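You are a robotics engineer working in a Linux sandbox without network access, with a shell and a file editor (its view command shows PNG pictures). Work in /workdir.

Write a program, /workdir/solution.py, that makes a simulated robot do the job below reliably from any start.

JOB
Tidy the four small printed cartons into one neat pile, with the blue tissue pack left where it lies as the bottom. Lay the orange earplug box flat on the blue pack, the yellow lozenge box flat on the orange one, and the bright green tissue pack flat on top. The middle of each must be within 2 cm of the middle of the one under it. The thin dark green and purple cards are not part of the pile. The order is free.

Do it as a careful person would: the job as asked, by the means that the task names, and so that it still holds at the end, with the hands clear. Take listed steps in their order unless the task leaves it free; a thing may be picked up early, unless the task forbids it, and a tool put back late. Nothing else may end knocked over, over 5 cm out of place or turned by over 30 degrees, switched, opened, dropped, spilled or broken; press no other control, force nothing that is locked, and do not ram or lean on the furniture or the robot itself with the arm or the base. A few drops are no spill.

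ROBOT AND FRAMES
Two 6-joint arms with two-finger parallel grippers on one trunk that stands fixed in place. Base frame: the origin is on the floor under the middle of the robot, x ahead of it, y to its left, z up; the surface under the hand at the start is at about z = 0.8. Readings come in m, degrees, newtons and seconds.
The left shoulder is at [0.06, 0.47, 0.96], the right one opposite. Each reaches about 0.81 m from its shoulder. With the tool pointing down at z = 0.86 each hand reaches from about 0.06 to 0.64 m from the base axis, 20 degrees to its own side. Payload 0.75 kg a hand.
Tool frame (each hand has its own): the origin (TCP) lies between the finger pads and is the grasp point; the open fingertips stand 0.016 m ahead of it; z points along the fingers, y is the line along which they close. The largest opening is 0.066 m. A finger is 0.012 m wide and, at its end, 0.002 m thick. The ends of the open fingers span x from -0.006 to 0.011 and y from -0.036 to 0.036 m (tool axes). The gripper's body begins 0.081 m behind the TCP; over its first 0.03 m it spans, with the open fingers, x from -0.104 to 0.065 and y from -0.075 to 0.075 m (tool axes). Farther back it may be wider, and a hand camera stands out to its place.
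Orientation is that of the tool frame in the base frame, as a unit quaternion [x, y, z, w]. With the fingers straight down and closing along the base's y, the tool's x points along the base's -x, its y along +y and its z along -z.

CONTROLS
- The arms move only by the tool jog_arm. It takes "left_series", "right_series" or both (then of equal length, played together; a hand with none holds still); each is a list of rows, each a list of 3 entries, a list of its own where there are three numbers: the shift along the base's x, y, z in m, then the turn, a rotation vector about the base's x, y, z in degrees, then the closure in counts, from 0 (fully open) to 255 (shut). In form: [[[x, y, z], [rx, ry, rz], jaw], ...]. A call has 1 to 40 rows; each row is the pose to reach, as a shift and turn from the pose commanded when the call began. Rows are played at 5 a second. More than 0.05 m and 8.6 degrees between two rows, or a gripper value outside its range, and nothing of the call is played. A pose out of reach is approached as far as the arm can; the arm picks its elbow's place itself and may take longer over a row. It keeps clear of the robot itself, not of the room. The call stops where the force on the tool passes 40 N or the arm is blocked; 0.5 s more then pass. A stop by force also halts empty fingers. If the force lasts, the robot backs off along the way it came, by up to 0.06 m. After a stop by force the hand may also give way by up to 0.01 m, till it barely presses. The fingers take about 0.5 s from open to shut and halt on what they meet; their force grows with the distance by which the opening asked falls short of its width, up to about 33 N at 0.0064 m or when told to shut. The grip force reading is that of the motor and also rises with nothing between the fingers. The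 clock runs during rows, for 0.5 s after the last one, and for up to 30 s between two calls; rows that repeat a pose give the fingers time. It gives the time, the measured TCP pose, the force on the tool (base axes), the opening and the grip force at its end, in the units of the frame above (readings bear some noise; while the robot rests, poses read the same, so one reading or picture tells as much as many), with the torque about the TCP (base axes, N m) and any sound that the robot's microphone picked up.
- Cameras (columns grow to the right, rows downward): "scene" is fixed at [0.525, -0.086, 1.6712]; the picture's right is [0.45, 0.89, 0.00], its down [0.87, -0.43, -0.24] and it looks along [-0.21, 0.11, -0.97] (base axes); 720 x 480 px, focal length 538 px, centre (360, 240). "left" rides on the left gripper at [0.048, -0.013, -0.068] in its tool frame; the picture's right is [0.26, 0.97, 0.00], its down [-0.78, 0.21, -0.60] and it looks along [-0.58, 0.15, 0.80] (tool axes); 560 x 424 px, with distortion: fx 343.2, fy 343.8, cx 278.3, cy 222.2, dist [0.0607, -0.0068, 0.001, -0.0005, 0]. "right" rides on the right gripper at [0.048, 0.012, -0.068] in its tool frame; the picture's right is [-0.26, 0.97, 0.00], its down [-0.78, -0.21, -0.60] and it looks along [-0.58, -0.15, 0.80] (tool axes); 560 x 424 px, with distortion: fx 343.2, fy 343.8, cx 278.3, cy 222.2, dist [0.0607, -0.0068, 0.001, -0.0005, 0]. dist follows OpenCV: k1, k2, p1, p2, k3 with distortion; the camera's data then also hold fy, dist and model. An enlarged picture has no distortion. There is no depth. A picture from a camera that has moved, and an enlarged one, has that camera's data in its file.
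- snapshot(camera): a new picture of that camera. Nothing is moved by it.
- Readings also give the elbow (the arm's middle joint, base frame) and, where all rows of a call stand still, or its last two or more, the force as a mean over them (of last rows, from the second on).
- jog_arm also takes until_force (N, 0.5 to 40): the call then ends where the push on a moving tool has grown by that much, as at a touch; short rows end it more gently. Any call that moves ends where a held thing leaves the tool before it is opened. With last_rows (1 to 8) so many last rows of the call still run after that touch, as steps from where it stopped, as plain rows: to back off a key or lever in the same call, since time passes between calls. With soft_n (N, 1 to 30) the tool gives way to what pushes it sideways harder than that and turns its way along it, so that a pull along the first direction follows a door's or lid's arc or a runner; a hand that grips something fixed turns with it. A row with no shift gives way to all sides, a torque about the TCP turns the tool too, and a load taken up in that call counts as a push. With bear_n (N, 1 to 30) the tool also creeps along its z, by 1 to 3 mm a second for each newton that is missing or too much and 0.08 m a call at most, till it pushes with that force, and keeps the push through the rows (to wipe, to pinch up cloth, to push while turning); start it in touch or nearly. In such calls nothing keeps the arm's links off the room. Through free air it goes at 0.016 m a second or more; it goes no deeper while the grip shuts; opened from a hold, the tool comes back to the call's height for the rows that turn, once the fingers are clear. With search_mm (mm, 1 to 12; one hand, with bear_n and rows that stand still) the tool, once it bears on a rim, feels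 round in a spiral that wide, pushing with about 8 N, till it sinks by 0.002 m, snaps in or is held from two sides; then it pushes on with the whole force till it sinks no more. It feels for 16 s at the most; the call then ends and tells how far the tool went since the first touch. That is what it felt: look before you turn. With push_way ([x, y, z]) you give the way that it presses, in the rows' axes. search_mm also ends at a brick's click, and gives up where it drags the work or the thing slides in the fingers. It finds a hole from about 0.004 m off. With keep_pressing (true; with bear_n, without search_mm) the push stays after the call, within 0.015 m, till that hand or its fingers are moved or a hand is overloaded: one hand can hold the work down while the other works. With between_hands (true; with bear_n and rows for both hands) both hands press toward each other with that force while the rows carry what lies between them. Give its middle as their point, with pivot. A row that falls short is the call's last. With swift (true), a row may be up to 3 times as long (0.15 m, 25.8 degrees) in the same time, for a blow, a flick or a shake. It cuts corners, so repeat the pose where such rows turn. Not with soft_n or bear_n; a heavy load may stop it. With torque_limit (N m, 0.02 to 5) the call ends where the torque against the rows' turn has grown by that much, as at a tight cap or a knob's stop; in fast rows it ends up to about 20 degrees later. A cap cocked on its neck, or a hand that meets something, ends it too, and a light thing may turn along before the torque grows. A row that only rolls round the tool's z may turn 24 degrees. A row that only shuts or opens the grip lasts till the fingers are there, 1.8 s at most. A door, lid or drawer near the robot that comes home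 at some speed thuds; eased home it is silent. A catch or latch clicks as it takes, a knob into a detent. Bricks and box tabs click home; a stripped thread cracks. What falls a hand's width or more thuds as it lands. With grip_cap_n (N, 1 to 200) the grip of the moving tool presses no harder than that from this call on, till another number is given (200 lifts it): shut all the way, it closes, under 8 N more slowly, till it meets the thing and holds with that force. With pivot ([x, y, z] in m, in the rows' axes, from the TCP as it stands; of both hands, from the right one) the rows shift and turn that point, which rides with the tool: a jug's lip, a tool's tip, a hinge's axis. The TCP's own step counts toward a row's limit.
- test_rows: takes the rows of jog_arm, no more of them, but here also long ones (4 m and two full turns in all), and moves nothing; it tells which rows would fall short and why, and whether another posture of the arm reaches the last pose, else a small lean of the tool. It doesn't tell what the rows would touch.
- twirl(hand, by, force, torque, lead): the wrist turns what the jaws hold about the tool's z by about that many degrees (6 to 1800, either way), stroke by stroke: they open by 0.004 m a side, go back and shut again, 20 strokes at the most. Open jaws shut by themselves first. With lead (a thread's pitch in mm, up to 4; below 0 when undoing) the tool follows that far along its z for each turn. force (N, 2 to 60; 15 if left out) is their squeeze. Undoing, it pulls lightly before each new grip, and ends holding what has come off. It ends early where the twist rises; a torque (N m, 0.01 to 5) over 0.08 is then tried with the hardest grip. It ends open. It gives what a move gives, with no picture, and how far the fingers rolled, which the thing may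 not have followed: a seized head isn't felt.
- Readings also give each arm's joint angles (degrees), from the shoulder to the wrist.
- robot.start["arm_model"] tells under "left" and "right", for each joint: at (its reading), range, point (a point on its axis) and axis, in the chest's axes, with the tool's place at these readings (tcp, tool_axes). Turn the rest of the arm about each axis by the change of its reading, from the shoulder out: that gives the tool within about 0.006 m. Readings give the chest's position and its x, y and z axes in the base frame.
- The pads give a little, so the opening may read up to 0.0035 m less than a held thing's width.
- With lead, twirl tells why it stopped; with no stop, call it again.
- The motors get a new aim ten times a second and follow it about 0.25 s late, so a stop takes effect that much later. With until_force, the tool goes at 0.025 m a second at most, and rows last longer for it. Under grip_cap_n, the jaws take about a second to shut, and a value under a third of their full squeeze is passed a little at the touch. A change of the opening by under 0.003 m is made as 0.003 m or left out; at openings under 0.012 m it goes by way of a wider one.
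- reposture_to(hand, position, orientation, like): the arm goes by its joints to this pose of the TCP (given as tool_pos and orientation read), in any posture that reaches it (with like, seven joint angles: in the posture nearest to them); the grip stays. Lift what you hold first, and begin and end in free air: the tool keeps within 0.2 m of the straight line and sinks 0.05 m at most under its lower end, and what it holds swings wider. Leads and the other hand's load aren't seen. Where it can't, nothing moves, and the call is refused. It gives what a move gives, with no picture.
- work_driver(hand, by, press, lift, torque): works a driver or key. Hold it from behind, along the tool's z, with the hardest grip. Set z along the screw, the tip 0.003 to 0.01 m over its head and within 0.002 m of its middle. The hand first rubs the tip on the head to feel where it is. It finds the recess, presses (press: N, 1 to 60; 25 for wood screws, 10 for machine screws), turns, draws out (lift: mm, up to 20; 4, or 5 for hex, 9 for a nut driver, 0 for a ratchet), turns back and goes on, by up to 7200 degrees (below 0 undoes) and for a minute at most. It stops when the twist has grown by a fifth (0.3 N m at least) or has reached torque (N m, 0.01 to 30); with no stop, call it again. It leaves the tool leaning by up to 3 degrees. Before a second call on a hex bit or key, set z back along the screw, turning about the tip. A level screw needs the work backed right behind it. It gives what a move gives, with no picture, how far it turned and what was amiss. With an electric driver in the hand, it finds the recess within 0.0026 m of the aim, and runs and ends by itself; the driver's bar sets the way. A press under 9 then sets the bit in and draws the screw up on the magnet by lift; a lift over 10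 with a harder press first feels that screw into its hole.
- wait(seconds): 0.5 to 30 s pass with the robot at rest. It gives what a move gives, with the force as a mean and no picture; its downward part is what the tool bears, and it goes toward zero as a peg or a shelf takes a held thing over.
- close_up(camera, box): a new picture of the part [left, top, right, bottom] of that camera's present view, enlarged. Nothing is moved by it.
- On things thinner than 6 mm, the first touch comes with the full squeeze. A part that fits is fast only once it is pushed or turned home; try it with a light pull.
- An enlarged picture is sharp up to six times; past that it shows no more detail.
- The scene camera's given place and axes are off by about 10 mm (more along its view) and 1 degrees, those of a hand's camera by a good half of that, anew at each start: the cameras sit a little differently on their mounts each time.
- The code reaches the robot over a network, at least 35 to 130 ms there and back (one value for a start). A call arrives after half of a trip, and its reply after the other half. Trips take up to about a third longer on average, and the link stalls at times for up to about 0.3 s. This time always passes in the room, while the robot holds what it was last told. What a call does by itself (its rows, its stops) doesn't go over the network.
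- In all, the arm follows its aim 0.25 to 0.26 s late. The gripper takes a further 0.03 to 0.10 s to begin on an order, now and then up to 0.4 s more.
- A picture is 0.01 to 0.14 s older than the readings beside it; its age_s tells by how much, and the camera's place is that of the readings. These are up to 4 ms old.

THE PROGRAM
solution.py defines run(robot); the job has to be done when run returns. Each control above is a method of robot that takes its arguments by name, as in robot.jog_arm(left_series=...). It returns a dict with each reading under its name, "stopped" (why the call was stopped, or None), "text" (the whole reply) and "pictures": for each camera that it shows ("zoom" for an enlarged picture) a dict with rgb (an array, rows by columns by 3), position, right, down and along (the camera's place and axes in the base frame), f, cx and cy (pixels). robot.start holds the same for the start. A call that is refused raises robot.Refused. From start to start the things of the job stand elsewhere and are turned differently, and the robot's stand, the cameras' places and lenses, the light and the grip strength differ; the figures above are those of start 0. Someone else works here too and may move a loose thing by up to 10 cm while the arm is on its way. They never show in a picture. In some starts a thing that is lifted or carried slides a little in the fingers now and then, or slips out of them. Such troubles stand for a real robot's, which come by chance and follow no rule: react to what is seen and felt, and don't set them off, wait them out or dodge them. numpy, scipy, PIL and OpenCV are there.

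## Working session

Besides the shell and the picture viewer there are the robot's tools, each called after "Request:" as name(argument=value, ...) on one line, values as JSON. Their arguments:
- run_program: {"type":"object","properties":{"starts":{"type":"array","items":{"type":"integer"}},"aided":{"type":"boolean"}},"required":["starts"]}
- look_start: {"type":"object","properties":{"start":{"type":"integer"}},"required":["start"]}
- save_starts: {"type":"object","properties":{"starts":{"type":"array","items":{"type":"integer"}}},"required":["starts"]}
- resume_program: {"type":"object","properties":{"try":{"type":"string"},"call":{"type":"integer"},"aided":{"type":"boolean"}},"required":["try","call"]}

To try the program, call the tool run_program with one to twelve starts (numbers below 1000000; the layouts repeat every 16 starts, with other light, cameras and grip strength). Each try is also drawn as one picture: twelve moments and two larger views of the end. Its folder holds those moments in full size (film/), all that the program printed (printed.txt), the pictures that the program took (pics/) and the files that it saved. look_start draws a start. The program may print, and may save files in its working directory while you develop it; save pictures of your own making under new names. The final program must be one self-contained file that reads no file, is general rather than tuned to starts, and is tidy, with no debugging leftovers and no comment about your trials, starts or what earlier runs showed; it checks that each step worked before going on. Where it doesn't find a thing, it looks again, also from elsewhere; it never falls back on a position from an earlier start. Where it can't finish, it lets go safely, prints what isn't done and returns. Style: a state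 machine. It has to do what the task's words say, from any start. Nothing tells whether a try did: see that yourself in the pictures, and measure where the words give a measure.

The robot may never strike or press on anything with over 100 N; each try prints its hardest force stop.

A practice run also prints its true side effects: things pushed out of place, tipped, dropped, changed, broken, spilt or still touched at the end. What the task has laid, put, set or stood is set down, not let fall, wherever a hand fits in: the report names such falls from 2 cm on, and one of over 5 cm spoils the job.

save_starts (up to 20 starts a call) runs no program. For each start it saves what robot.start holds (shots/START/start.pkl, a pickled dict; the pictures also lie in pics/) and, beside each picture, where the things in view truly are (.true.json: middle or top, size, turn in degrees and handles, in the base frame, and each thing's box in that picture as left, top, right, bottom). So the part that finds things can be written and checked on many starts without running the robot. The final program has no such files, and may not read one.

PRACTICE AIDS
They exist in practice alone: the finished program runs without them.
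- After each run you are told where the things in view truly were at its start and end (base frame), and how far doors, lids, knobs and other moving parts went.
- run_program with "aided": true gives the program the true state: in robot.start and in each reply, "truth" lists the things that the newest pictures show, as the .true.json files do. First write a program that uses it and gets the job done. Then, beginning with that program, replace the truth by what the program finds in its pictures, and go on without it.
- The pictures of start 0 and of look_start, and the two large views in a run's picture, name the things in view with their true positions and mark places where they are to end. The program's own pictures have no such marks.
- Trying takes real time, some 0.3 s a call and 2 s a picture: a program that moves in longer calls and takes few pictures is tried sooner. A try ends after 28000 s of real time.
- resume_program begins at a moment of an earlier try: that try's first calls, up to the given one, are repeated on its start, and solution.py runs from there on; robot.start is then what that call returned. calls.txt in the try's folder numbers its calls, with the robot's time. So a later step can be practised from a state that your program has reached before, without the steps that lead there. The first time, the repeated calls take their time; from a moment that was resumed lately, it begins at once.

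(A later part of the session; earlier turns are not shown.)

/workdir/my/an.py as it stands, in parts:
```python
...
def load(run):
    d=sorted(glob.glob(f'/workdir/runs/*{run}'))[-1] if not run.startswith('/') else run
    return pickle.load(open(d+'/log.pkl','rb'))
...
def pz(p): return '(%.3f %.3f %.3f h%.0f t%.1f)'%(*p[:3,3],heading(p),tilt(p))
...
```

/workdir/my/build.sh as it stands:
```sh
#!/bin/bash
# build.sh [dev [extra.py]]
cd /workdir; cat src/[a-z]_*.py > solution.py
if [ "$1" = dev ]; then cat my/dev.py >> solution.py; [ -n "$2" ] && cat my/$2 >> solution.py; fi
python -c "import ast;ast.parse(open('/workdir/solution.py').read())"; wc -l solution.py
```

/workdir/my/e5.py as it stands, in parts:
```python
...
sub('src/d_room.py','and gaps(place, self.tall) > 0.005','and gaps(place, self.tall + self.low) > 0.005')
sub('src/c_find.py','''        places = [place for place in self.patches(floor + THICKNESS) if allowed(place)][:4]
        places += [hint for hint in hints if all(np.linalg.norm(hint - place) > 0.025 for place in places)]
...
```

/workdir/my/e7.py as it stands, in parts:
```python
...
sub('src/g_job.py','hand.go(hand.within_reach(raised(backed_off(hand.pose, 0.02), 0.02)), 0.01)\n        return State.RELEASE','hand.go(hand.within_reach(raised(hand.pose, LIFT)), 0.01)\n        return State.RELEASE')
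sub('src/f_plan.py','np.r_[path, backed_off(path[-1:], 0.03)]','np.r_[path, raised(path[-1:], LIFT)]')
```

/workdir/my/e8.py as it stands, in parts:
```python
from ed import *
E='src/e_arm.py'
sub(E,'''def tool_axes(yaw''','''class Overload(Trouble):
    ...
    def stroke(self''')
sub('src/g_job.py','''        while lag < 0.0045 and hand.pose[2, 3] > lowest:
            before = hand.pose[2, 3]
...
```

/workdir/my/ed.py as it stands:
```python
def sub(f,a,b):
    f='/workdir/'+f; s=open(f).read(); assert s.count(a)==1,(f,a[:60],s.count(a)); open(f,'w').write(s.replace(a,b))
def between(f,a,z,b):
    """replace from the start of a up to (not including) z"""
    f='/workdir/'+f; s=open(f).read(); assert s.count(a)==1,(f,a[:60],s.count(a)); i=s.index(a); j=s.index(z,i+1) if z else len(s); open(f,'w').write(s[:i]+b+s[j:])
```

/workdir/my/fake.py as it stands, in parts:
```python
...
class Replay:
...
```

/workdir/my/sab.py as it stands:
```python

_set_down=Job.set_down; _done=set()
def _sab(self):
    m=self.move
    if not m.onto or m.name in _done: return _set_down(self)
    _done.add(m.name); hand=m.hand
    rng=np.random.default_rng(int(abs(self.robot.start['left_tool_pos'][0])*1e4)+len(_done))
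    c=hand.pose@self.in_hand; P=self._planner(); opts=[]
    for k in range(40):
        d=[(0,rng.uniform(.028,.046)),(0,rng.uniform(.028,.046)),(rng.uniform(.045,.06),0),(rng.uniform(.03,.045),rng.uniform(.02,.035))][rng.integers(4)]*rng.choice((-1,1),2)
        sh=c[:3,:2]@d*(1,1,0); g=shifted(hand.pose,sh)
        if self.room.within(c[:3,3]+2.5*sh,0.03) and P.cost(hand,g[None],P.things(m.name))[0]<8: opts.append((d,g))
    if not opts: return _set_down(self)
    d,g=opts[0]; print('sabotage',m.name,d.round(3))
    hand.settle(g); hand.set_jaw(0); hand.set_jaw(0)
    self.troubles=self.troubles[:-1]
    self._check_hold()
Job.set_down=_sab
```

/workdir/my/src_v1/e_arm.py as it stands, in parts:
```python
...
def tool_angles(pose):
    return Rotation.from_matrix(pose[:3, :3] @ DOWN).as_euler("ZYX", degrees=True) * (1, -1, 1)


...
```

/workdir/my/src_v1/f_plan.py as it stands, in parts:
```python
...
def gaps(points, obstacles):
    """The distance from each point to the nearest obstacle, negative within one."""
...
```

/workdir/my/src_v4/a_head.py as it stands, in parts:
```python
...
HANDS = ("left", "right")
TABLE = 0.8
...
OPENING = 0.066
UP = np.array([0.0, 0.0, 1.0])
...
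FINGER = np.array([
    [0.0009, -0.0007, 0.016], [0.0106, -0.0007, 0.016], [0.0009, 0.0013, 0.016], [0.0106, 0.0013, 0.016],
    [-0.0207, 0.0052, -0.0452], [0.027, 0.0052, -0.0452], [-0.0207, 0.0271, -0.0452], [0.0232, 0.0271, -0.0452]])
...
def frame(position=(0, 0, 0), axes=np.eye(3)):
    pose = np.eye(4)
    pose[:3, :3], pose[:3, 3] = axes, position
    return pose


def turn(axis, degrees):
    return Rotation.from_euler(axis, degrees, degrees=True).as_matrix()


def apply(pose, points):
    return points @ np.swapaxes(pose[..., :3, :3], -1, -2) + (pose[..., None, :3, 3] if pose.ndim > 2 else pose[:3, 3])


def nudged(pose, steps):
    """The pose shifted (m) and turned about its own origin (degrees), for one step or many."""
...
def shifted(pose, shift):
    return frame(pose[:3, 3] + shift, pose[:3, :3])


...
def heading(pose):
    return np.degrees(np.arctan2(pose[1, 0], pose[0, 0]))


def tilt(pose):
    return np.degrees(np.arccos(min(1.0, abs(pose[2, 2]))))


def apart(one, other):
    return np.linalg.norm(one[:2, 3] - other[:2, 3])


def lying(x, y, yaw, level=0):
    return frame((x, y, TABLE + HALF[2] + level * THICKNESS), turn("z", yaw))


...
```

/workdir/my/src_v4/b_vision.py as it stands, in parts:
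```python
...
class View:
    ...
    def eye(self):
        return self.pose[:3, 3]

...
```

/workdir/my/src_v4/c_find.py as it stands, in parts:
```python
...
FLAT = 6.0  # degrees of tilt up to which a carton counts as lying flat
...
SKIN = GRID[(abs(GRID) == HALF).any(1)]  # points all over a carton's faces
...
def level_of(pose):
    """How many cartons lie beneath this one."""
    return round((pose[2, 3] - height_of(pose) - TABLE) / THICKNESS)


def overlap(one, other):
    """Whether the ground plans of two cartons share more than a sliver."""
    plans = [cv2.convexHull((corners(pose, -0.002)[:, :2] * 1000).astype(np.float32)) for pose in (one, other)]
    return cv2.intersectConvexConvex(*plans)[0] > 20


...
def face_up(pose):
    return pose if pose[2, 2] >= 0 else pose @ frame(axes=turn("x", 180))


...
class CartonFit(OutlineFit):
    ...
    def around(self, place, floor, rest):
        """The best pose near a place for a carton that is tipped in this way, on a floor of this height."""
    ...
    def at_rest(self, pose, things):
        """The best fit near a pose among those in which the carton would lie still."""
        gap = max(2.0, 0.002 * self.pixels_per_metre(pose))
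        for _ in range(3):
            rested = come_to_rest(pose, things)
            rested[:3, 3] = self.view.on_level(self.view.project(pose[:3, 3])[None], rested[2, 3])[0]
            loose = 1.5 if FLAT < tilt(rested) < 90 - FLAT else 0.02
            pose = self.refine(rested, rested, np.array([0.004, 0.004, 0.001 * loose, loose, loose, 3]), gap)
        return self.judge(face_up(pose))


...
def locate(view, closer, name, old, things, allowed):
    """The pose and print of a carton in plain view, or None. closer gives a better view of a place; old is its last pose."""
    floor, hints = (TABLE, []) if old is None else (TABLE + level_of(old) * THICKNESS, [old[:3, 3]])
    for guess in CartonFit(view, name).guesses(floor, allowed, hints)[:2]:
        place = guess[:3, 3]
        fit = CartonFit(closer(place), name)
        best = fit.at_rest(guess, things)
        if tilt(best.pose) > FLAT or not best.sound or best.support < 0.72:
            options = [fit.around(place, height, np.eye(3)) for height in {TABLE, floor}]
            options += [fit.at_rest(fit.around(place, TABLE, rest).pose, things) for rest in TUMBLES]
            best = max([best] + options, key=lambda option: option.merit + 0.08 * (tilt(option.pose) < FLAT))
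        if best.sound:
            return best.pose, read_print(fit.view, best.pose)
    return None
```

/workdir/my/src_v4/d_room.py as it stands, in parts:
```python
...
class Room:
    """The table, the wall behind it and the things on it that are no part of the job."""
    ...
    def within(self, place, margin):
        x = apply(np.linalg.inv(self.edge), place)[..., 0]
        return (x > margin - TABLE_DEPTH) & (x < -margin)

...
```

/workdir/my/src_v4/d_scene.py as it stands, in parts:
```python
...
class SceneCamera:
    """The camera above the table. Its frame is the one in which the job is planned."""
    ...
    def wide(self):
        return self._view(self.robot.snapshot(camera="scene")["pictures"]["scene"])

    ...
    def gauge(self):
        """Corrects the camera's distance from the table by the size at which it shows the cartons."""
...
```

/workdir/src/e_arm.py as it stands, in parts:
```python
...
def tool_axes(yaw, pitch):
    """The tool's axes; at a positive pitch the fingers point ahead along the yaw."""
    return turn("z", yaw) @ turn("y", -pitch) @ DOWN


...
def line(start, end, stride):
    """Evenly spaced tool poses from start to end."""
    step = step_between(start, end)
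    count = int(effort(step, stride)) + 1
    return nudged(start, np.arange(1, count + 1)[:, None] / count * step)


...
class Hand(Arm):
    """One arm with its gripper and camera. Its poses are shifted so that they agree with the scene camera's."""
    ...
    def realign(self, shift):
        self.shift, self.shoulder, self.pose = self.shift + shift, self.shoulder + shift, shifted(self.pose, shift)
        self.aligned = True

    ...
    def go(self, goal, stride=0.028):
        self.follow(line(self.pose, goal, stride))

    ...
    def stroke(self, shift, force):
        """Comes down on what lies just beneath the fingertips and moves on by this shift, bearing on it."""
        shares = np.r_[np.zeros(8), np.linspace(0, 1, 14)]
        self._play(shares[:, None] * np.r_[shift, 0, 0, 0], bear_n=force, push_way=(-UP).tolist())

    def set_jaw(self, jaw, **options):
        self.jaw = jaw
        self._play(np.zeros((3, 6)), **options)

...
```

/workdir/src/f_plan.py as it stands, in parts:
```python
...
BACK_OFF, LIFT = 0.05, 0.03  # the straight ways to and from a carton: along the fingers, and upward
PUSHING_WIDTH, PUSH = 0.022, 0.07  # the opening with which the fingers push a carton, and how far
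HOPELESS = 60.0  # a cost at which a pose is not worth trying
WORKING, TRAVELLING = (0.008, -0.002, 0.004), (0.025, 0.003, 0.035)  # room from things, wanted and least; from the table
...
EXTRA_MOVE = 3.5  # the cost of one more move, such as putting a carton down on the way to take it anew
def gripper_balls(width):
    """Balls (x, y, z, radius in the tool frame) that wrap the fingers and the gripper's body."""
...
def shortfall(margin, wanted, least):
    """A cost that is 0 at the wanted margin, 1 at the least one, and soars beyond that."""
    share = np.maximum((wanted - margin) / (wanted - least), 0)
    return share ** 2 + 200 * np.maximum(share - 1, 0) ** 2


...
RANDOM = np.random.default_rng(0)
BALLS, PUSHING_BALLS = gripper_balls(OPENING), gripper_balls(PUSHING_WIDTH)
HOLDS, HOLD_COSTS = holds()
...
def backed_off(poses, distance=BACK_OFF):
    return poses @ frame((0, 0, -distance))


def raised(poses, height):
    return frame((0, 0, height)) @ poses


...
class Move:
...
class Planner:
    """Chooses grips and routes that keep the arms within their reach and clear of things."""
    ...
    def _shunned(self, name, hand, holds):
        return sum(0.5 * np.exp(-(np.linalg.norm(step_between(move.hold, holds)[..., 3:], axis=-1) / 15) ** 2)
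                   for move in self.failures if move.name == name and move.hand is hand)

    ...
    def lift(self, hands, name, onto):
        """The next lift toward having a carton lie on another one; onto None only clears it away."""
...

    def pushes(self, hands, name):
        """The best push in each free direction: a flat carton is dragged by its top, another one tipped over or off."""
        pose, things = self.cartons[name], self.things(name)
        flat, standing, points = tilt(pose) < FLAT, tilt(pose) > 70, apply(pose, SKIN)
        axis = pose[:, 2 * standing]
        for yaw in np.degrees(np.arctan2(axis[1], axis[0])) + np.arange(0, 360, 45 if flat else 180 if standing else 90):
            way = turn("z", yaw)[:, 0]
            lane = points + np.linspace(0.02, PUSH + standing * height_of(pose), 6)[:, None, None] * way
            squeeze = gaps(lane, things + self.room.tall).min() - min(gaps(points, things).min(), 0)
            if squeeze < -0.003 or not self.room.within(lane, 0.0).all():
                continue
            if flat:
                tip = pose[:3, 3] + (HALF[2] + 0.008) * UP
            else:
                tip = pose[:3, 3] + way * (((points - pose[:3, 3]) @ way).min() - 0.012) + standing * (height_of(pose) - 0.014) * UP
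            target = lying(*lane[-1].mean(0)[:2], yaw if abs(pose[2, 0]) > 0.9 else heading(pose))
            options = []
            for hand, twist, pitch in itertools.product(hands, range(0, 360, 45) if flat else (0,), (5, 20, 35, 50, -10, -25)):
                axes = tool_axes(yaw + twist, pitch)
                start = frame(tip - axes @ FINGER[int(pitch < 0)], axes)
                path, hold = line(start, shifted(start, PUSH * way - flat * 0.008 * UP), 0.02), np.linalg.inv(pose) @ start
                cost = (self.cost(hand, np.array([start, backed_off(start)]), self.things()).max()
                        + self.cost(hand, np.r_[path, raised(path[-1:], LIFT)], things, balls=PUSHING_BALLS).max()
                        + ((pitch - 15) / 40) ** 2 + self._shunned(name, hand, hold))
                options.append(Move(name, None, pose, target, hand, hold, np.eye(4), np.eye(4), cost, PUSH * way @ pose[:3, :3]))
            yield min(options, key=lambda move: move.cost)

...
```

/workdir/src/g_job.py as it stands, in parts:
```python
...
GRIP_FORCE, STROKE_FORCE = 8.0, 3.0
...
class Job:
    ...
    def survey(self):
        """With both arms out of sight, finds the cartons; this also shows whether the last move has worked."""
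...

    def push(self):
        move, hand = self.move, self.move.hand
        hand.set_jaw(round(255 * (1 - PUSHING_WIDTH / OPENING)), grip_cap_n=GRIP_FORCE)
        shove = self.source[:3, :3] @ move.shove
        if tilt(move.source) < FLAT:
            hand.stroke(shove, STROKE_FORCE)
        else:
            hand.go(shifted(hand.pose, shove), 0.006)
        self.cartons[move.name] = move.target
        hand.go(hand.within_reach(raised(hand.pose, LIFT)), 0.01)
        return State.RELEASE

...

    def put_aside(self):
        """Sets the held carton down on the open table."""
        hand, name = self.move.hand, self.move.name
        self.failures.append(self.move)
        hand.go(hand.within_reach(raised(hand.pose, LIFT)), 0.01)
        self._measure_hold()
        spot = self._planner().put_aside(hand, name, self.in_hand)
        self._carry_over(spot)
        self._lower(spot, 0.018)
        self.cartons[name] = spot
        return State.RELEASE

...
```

```bash
cd /workdir/my && cat > e9.py <<'EOF'
from ed import *
F='src/f_plan.py'
sub(F,'''PUSHING_WIDTH, PUSH = 0.022, 0.07  # the opening with which the fingers push a carton, and how far
''','''SLIDING, TIPPING = 0.07, 0.04  # how far the fingertips go to slide a carton, and to tip one over
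''')
sub(F,'BALLS, PUSHING_BALLS = gripper_balls(OPENING), gripper_balls(PUSHING_WIDTH)','BALLS, SHUT_BALLS = gripper_balls(OPENING), gripper_balls(0.0)')
between(F,'    def pushes','    def put_aside','''    def _push(self, hands, name, yaw):
        """The best push in this direction, if it is free. A leaning carton is shoved from the side; another one is
        dragged by its top, which tips it over if it is higher than long."""
        pose, things, way = self.cartons[name], self.things(name), turn("z", yaw)[:, 0]
        points = apply(pose, SKIN)
        length, height = np.ptp(points @ way), np.ptp(points[:, 2])
        tip, tools = pose[:3, 3] + (height / 2 + 0.008) * UP, itertools.product(range(0, 360, 45), (-25, -10, 5, 20, 35, 50))
        stroke, lane, sink, target = SLIDING, SLIDING, 0.008, shifted(pose, SLIDING * way)
        if leans(pose):
            tip, tools = pose[:3, 3] - (length / 2 + 0.012) * way, itertools.product((0,), (5, 20, 35, 50))
            sink, target = 0.0, lying(*target[:2, 3], heading(pose))
        elif height > length:
            stroke, lane, sink = TIPPING, height + 0.01, 0.03
            target = face_up(nudged(pose, np.r_[(way * (length + height) + UP * (length - height)) / 2, 90 * np.cross(UP, way)]))
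        swept = points + np.linspace(0.02, lane, 6)[:, None, None] * way
        if gaps(swept, things + self.room.tall).min() < min(gaps(points, things).min(), 0) - 0.003:
            return None
        options = []
        for (twist, pitch), hand in itertools.product(tools, hands):
            axes = tool_axes(yaw + twist, pitch)
            start = frame(tip - axes @ FINGER[int(pitch < 0)], axes)
            path = line(raised(start, -0.008 * (sink > 0)), shifted(start, stroke * way - sink * UP), 0.02)
            hold = np.linalg.inv(pose) @ start
            cost = (self.cost(hand, np.array([start, backed_off(start)]), self.things()).max()
                    + self.cost(hand, np.r_[path, raised(path[-1:], LIFT)], things, balls=SHUT_BALLS).max()
                    + shortfall(gaps(target[:3, 3], things + self.room.tall), 0.09, 0.0)
                    + ((pitch - 15) / 40) ** 2 + self._shunned(name, hand, hold))
            options.append(Move(name, None, pose, target, hand, hold, np.eye(4), np.eye(4), cost, stroke * way @ pose[:3, :3]))
        return min(options, key=lambda move: move.cost) if self.room.within(target[:3, 3], 0.035) else None

    def pushes(self, hands, name):
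        pose = self.cartons[name]
        if level_of(pose) > 0 and tilt(pose) < 90 - FLAT:
            return []
        x, y = pose[:2, abs(pose[2, :2]).argmin()]
        yaws = np.degrees(np.arctan2(y, x)) + np.arange(0, 360, 45 if tilt(pose) < FLAT else 90)
        return list(filter(None, (self._push(hands, name, yaw) for yaw in yaws)))

    def next_move(self, hands, name, onto, movable):
        """The lift of a carton; or, where that is awkward, a move that makes it easier: a push, or the lift of another one."""
        direct = self.lift(hands, name, onto)
        failed = sum(2 for move in self.failures if apart(move.source, direct.source) < 0.02)
        rating = {direct: direct.cost + failed}
        if rating[direct] < 2 * EXTRA_MOVE:
            return direct
        for first in self.pushes(hands, name) + [self.lift(hands, other, None) for other in movable]:
            if first.cost < min(rating[direct], HOPELESS):
                after = Planner(self.room, {**self.cartons, first.name: first.target}, self.failures)
                rest = after.lift(hands, name, onto).cost if tilt(first.target) < FLAT else HOPELESS / 2
                rating[first] = first.cost + EXTRA_MOVE + rest + failed * (first.name != name)
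        return min(rating, key=rating.get)

''')
C='src/c_find.py'
sub(C,'''def overlap(one''','''def leans(pose):
    return FLAT < tilt(pose) < 90 - FLAT


def overlap(one''')
sub(C,'loose = 1.5 if FLAT < tilt(rested) < 90 - FLAT else 0.02','loose = 1.5 if leans(rested) else 0.02')
sub(C,'''            options = [fit.around(place, height, np.eye(3)) for height in {TABLE, floor}]
''','''            tops = [thing[2, 3] + half[2] for thing, half in things if apart(thing, guess) < 0.05]
            options = [fit.around(place, height, np.eye(3)) for height in np.unique(np.round([TABLE, floor] + tops, 3))]
''')
G='src/g_job.py'
between(G,'    def push(self):','        self.cartons[move.name] = move.target\n','''    def push(self):
        move, hand = self.move, self.move.hand
        hand.set_jaw(255, grip_cap_n=GRIP_FORCE)
        shove = self.source[:3, :3] @ move.shove
        if leans(move.source):
            hand.go(shifted(hand.pose, shove), 0.006)
        else:
            hand.stroke(shove, STROKE_FORCE)
''')
sub('src/e_arm.py','shares = np.r_[np.zeros(8), np.linspace(0, 1, 14)]','shares = np.r_[np.zeros(8), np.linspace(0, 1, round(np.linalg.norm(shift) / 0.005))]')
EOF
python e9.py; cat fake.py | head -40; cat > t12.py <<'EOF'
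from an import *
import time
st=pickle.load(open('/workdir/shots/104/start.pkl','rb'))
class R: start=st
for run,n,name,onto in (('020_start104',86,'orange','blue'),('022_start210',73,'orange',None),('022_start211',163,'yellow',None),('022_start219',70,'orange',None),('022_start219',299,'green',None),('022_start219',367,'yellow',None),('022_start221',317,'green',None)):
    L=load(run); hands=[Hand(R,n) for n in HANDS]
    e=[e for e in L if e['kind']=='state' and e['state']=='plan' and e['n']<=n+3][-1]
    for h,s in zip(hands,e['corr'].reshape(2,2)): h.realign(np.r_[s,0]-h.shift)
    room=Room.__new__(Room); room.__dict__.update(e['room'])
    t=time.time(); P=Planner(room,e['cartons']); m=P.next_move(hands,name,onto,[])
    print(run,e['n'],pz(e['cartons'][name]),'->',m.name,m.onto,m.hand.name,'%.1f'%m.cost,m.shove is not None and (m.source[:3,:3]@m.shove).round(3),tool_angles(m.source@m.picking@m.hold).round(0),pz(m.target),'%.1fs'%(time.time()-t),[round(p.cost,1) for p in P.pushes(hands,name)])
EOF
python t12.py
```

```text
"""a robot that replays the scene pictures of one logged survey"""
from an import *
class Replay:
    def __init__(s,L,n0):
        cs=[e for e in L if e['kind']=='call' and e['n']>=n0]; s.wide=pic(cs[0]); s.zooms=[]
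        assert cs[0]['name']=='snapshot'
        for c in cs[1:]:
            if c['name']!='close_up': break
            s.zooms.append((np.array(c['args']['box']),pic(c)))
        s.missed=0
    def snapshot(s,camera): return {'pictures':{'scene':s.wide}}
    def close_up(s,camera,box):
        box=np.array(box)
        if s.zooms:
            b,p=min(s.zooms,key=lambda z:abs(z[0]-box).max())
            if abs(b-box).max()<22: return {'pictures':{'zoom':p}}
        s.missed+=1; return {'pictures':{'zoom':fake_zoom(s.wide,box)}}
def fake_zoom(w,box):
    l,t,r,b=box; k=720/(r-l)
    M=np.array([[k,0,(0.5-l)*k-.5],[0,k,(0.5-t)*k-.5]])
    return dict(w,rgb=cv2.warpAffine(w['rgb'],M,(720,round((b-t)*k)),flags=cv2.INTER_CUBIC),f=w['f']*k,cx=(w['cx']+.5-l)*k-.5,cy=(w['cy']+.5-t)*k-.5)
class Still:
    def __init__(s,p): s.wide=p
    def snapshot(s,camera): return {'pictures':{'scene':s.wide}}
    def close_up(s,camera,box): return {'pictures':{'zoom':fake_zoom(s.wide,box)}}
def first_truth(run):
    n=int(run.split('start')[-1]); return tposes(truth(n%16))
020_start104 86 (0.594 -0.246 0.813 h5 t0.0) -> orange None right 0.6 [-0.007  0.07  -0.   ] [-40.  35.   0.] (0.587 -0.177 0.813 h5 t0.0) 5.0s [np.float64(1.6), np.float64(0.6), np.float64(0.6), np.float64(1.1)]
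022_start210 73 (0.429 -0.019 0.826 h88 t90.0) -> orange None right 0.1 [-0.04   0.001 -0.   ] [88. 20. -0.] (0.391 -0.017 0.813 h88 t0.0) 1.3s [np.float64(0.3), np.float64(0.1)]
022_start211 163 (0.393 -0.025 0.826 h113 t89.9) -> yellow None left 0.3 [-0.027  0.064  0.   ] [-67.  20.   0.] (0.366 0.039 0.826 h113 t89.9) 0.7s [np.float64(0.3), np.float64(0.3)]
022_start219 70 (0.465 0.141 0.825 h12 t34.2) -> orange None left 0.8 False [ 15.   5. -29.] (0.390 0.180 0.812 h0 t0.0) 0.7s [np.float64(0.9), np.float64(1.6), np.float64(0.7)]
022_start219 299 (0.470 0.030 0.826 h26 t90.0) -> green None left 0.2 [ 0.017 -0.036 -0.   ] [-64.  20.   0.] (0.486 -0.005 0.813 h26 t0.0) 2.0s [np.float64(0.8), np.float64(0.3), np.float64(0.2)]
022_start219 367 (0.437 0.083 0.876 h22 t90.0) -> yellow None left 0.8 [-0.015  0.037  0.   ] [22. 20.  0.] (0.423 0.119 0.863 h22 t0.0) 3.1s [np.float64(0.4), np.float64(0.8), np.float64(0.3), np.float64(0.7)]
022_start221 317 (0.556 -0.028 0.826 h93 t90.0) -> green None right 1.5 [ 0.004 -0.07  -0.   ] [ 3. 35.  0.] (0.560 -0.098 0.826 h93 t90.0) 1.6s [np.float64(16.4), np.float64(1.5), np.float64(58.2)]
```

```bash
cd /workdir/my && cat > t13.py <<'EOF'
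from fake import *
from multiprocessing import Pool
# replay logged surveys (those after a recover) and compare with the truth
def job(run):
    L=load(run); out=[]; cam=None
    g=[e for e in L if e['kind']=='call' and e['state']=='start' and e['name']=='snapshot'][0]
    cam=SceneCamera(Replay(L,g['n'])); cam.gauge(); last=None; seen=set()
    for e in L:
        if e['kind']=='state' and e['state'] in('recover','push'): last=True
        if e['kind']=='call' and e['state']=='survey' and e['name']=='snapshot': tr=e
        if e['kind']=='survey' and last:
            last=False
            key=tuple(np.round([t['centre'] for t in tr['truth']],2).ravel())
            if key in seen: continue
            seen.add(key)
            cam.robot=Replay(L,tr['n']); room=Room.__new__(Room); room.__dict__.update(e['room'])
            c,_=cam.survey(cam.wide(),e['earlier'],e['handled'],room)
            T=tr['truth']; P=np.array([t['centre'] for t in T]); s=[]
            off=np.median([p[:3,3]-P[np.linalg.norm(P-p[:3,3],axis=1).argmin()] for p in c.values()],0)
            for n,p in c.items():
                k=np.linalg.norm(P+off-p[:3,3],axis=1).argmin(); d=1000*(p[:3,3]-P[k]-off); t=T[k]['tilt']; t=min(t,180-t)
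                if abs(d).max()>4 or abs(tilt(p)-t)>4 or t>5: s.append('%s%s d%s t%.0f/%.0f'%('BAD ' if abs(d).max()>4 or abs(tilt(p)-t)>4 else '',n,d.round(0),tilt(p),t))
            out.append((run,tr['n'],len(c),s))
    return out
if __name__=='__main__':
    for o in Pool(2).map(job,sys.argv[1:]):
        for x in o: print(*x)
EOF
python t13.py 022_start210 022_start211 022_start214 022_start215 022_start218 022_start219 022_start221
```

```text
022_start210 69 4 ['orange d[-0.  0. -0.] t90/90']
022_start210 173 4 ['orange d[ 0. -0. -0.] t90/90']
022_start210 294 4 ['orange d[-0. -0. -0.] t90/90']
022_start211 70 4 ['orange d[ 1. -1. -1.] t21/24']
022_start211 83 4 []
022_start211 159 4 ['yellow d[-0. -0. -0.] t90/90']
022_start214 71 4 ['orange d[-0. -0. -0.] t38/40']
022_start214 199 4 []
022_start214 275 4 []
022_start215 69 4 ['orange d[-1. -1. -2.] t37/36']
022_start215 192 4 []
022_start215 264 4 []
022_start218 69 4 ['BAD blue d[ 0.  4. -0.] t0/0']
022_start219 66 4 ['orange d[ 1. -1. -0.] t34/35']
022_start219 130 4 []
022_start219 214 4 []
022_start219 295 4 ['green d[ 1. -1. -0.] t90/90']
022_start219 326 4 ['green d[-1.  1. -0.] t90/90']
022_start219 363 4 ['green d[-0. -0. -0.] t90/90', 'yellow d[-1.  0. -0.] t90/90', 'BAD blue d[ 3. -6.  0.] t0/0']
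022_start221 71 4 ['orange d[ 0. -0.  0.] t35/35']
022_start221 89 4 ['orange d[ 1. -0. -0.] t43/46']
022_start221 210 4 ['yellow d[ 2. -1. -3.] t45/44']
022_start221 236 4 []
022_start221 313 4 ['green d[ 1.  0. -0.] t90/90']
```

```bash
cd /workdir/my && ./build.sh dev sab.py
```

```text
1619 solution.py
```

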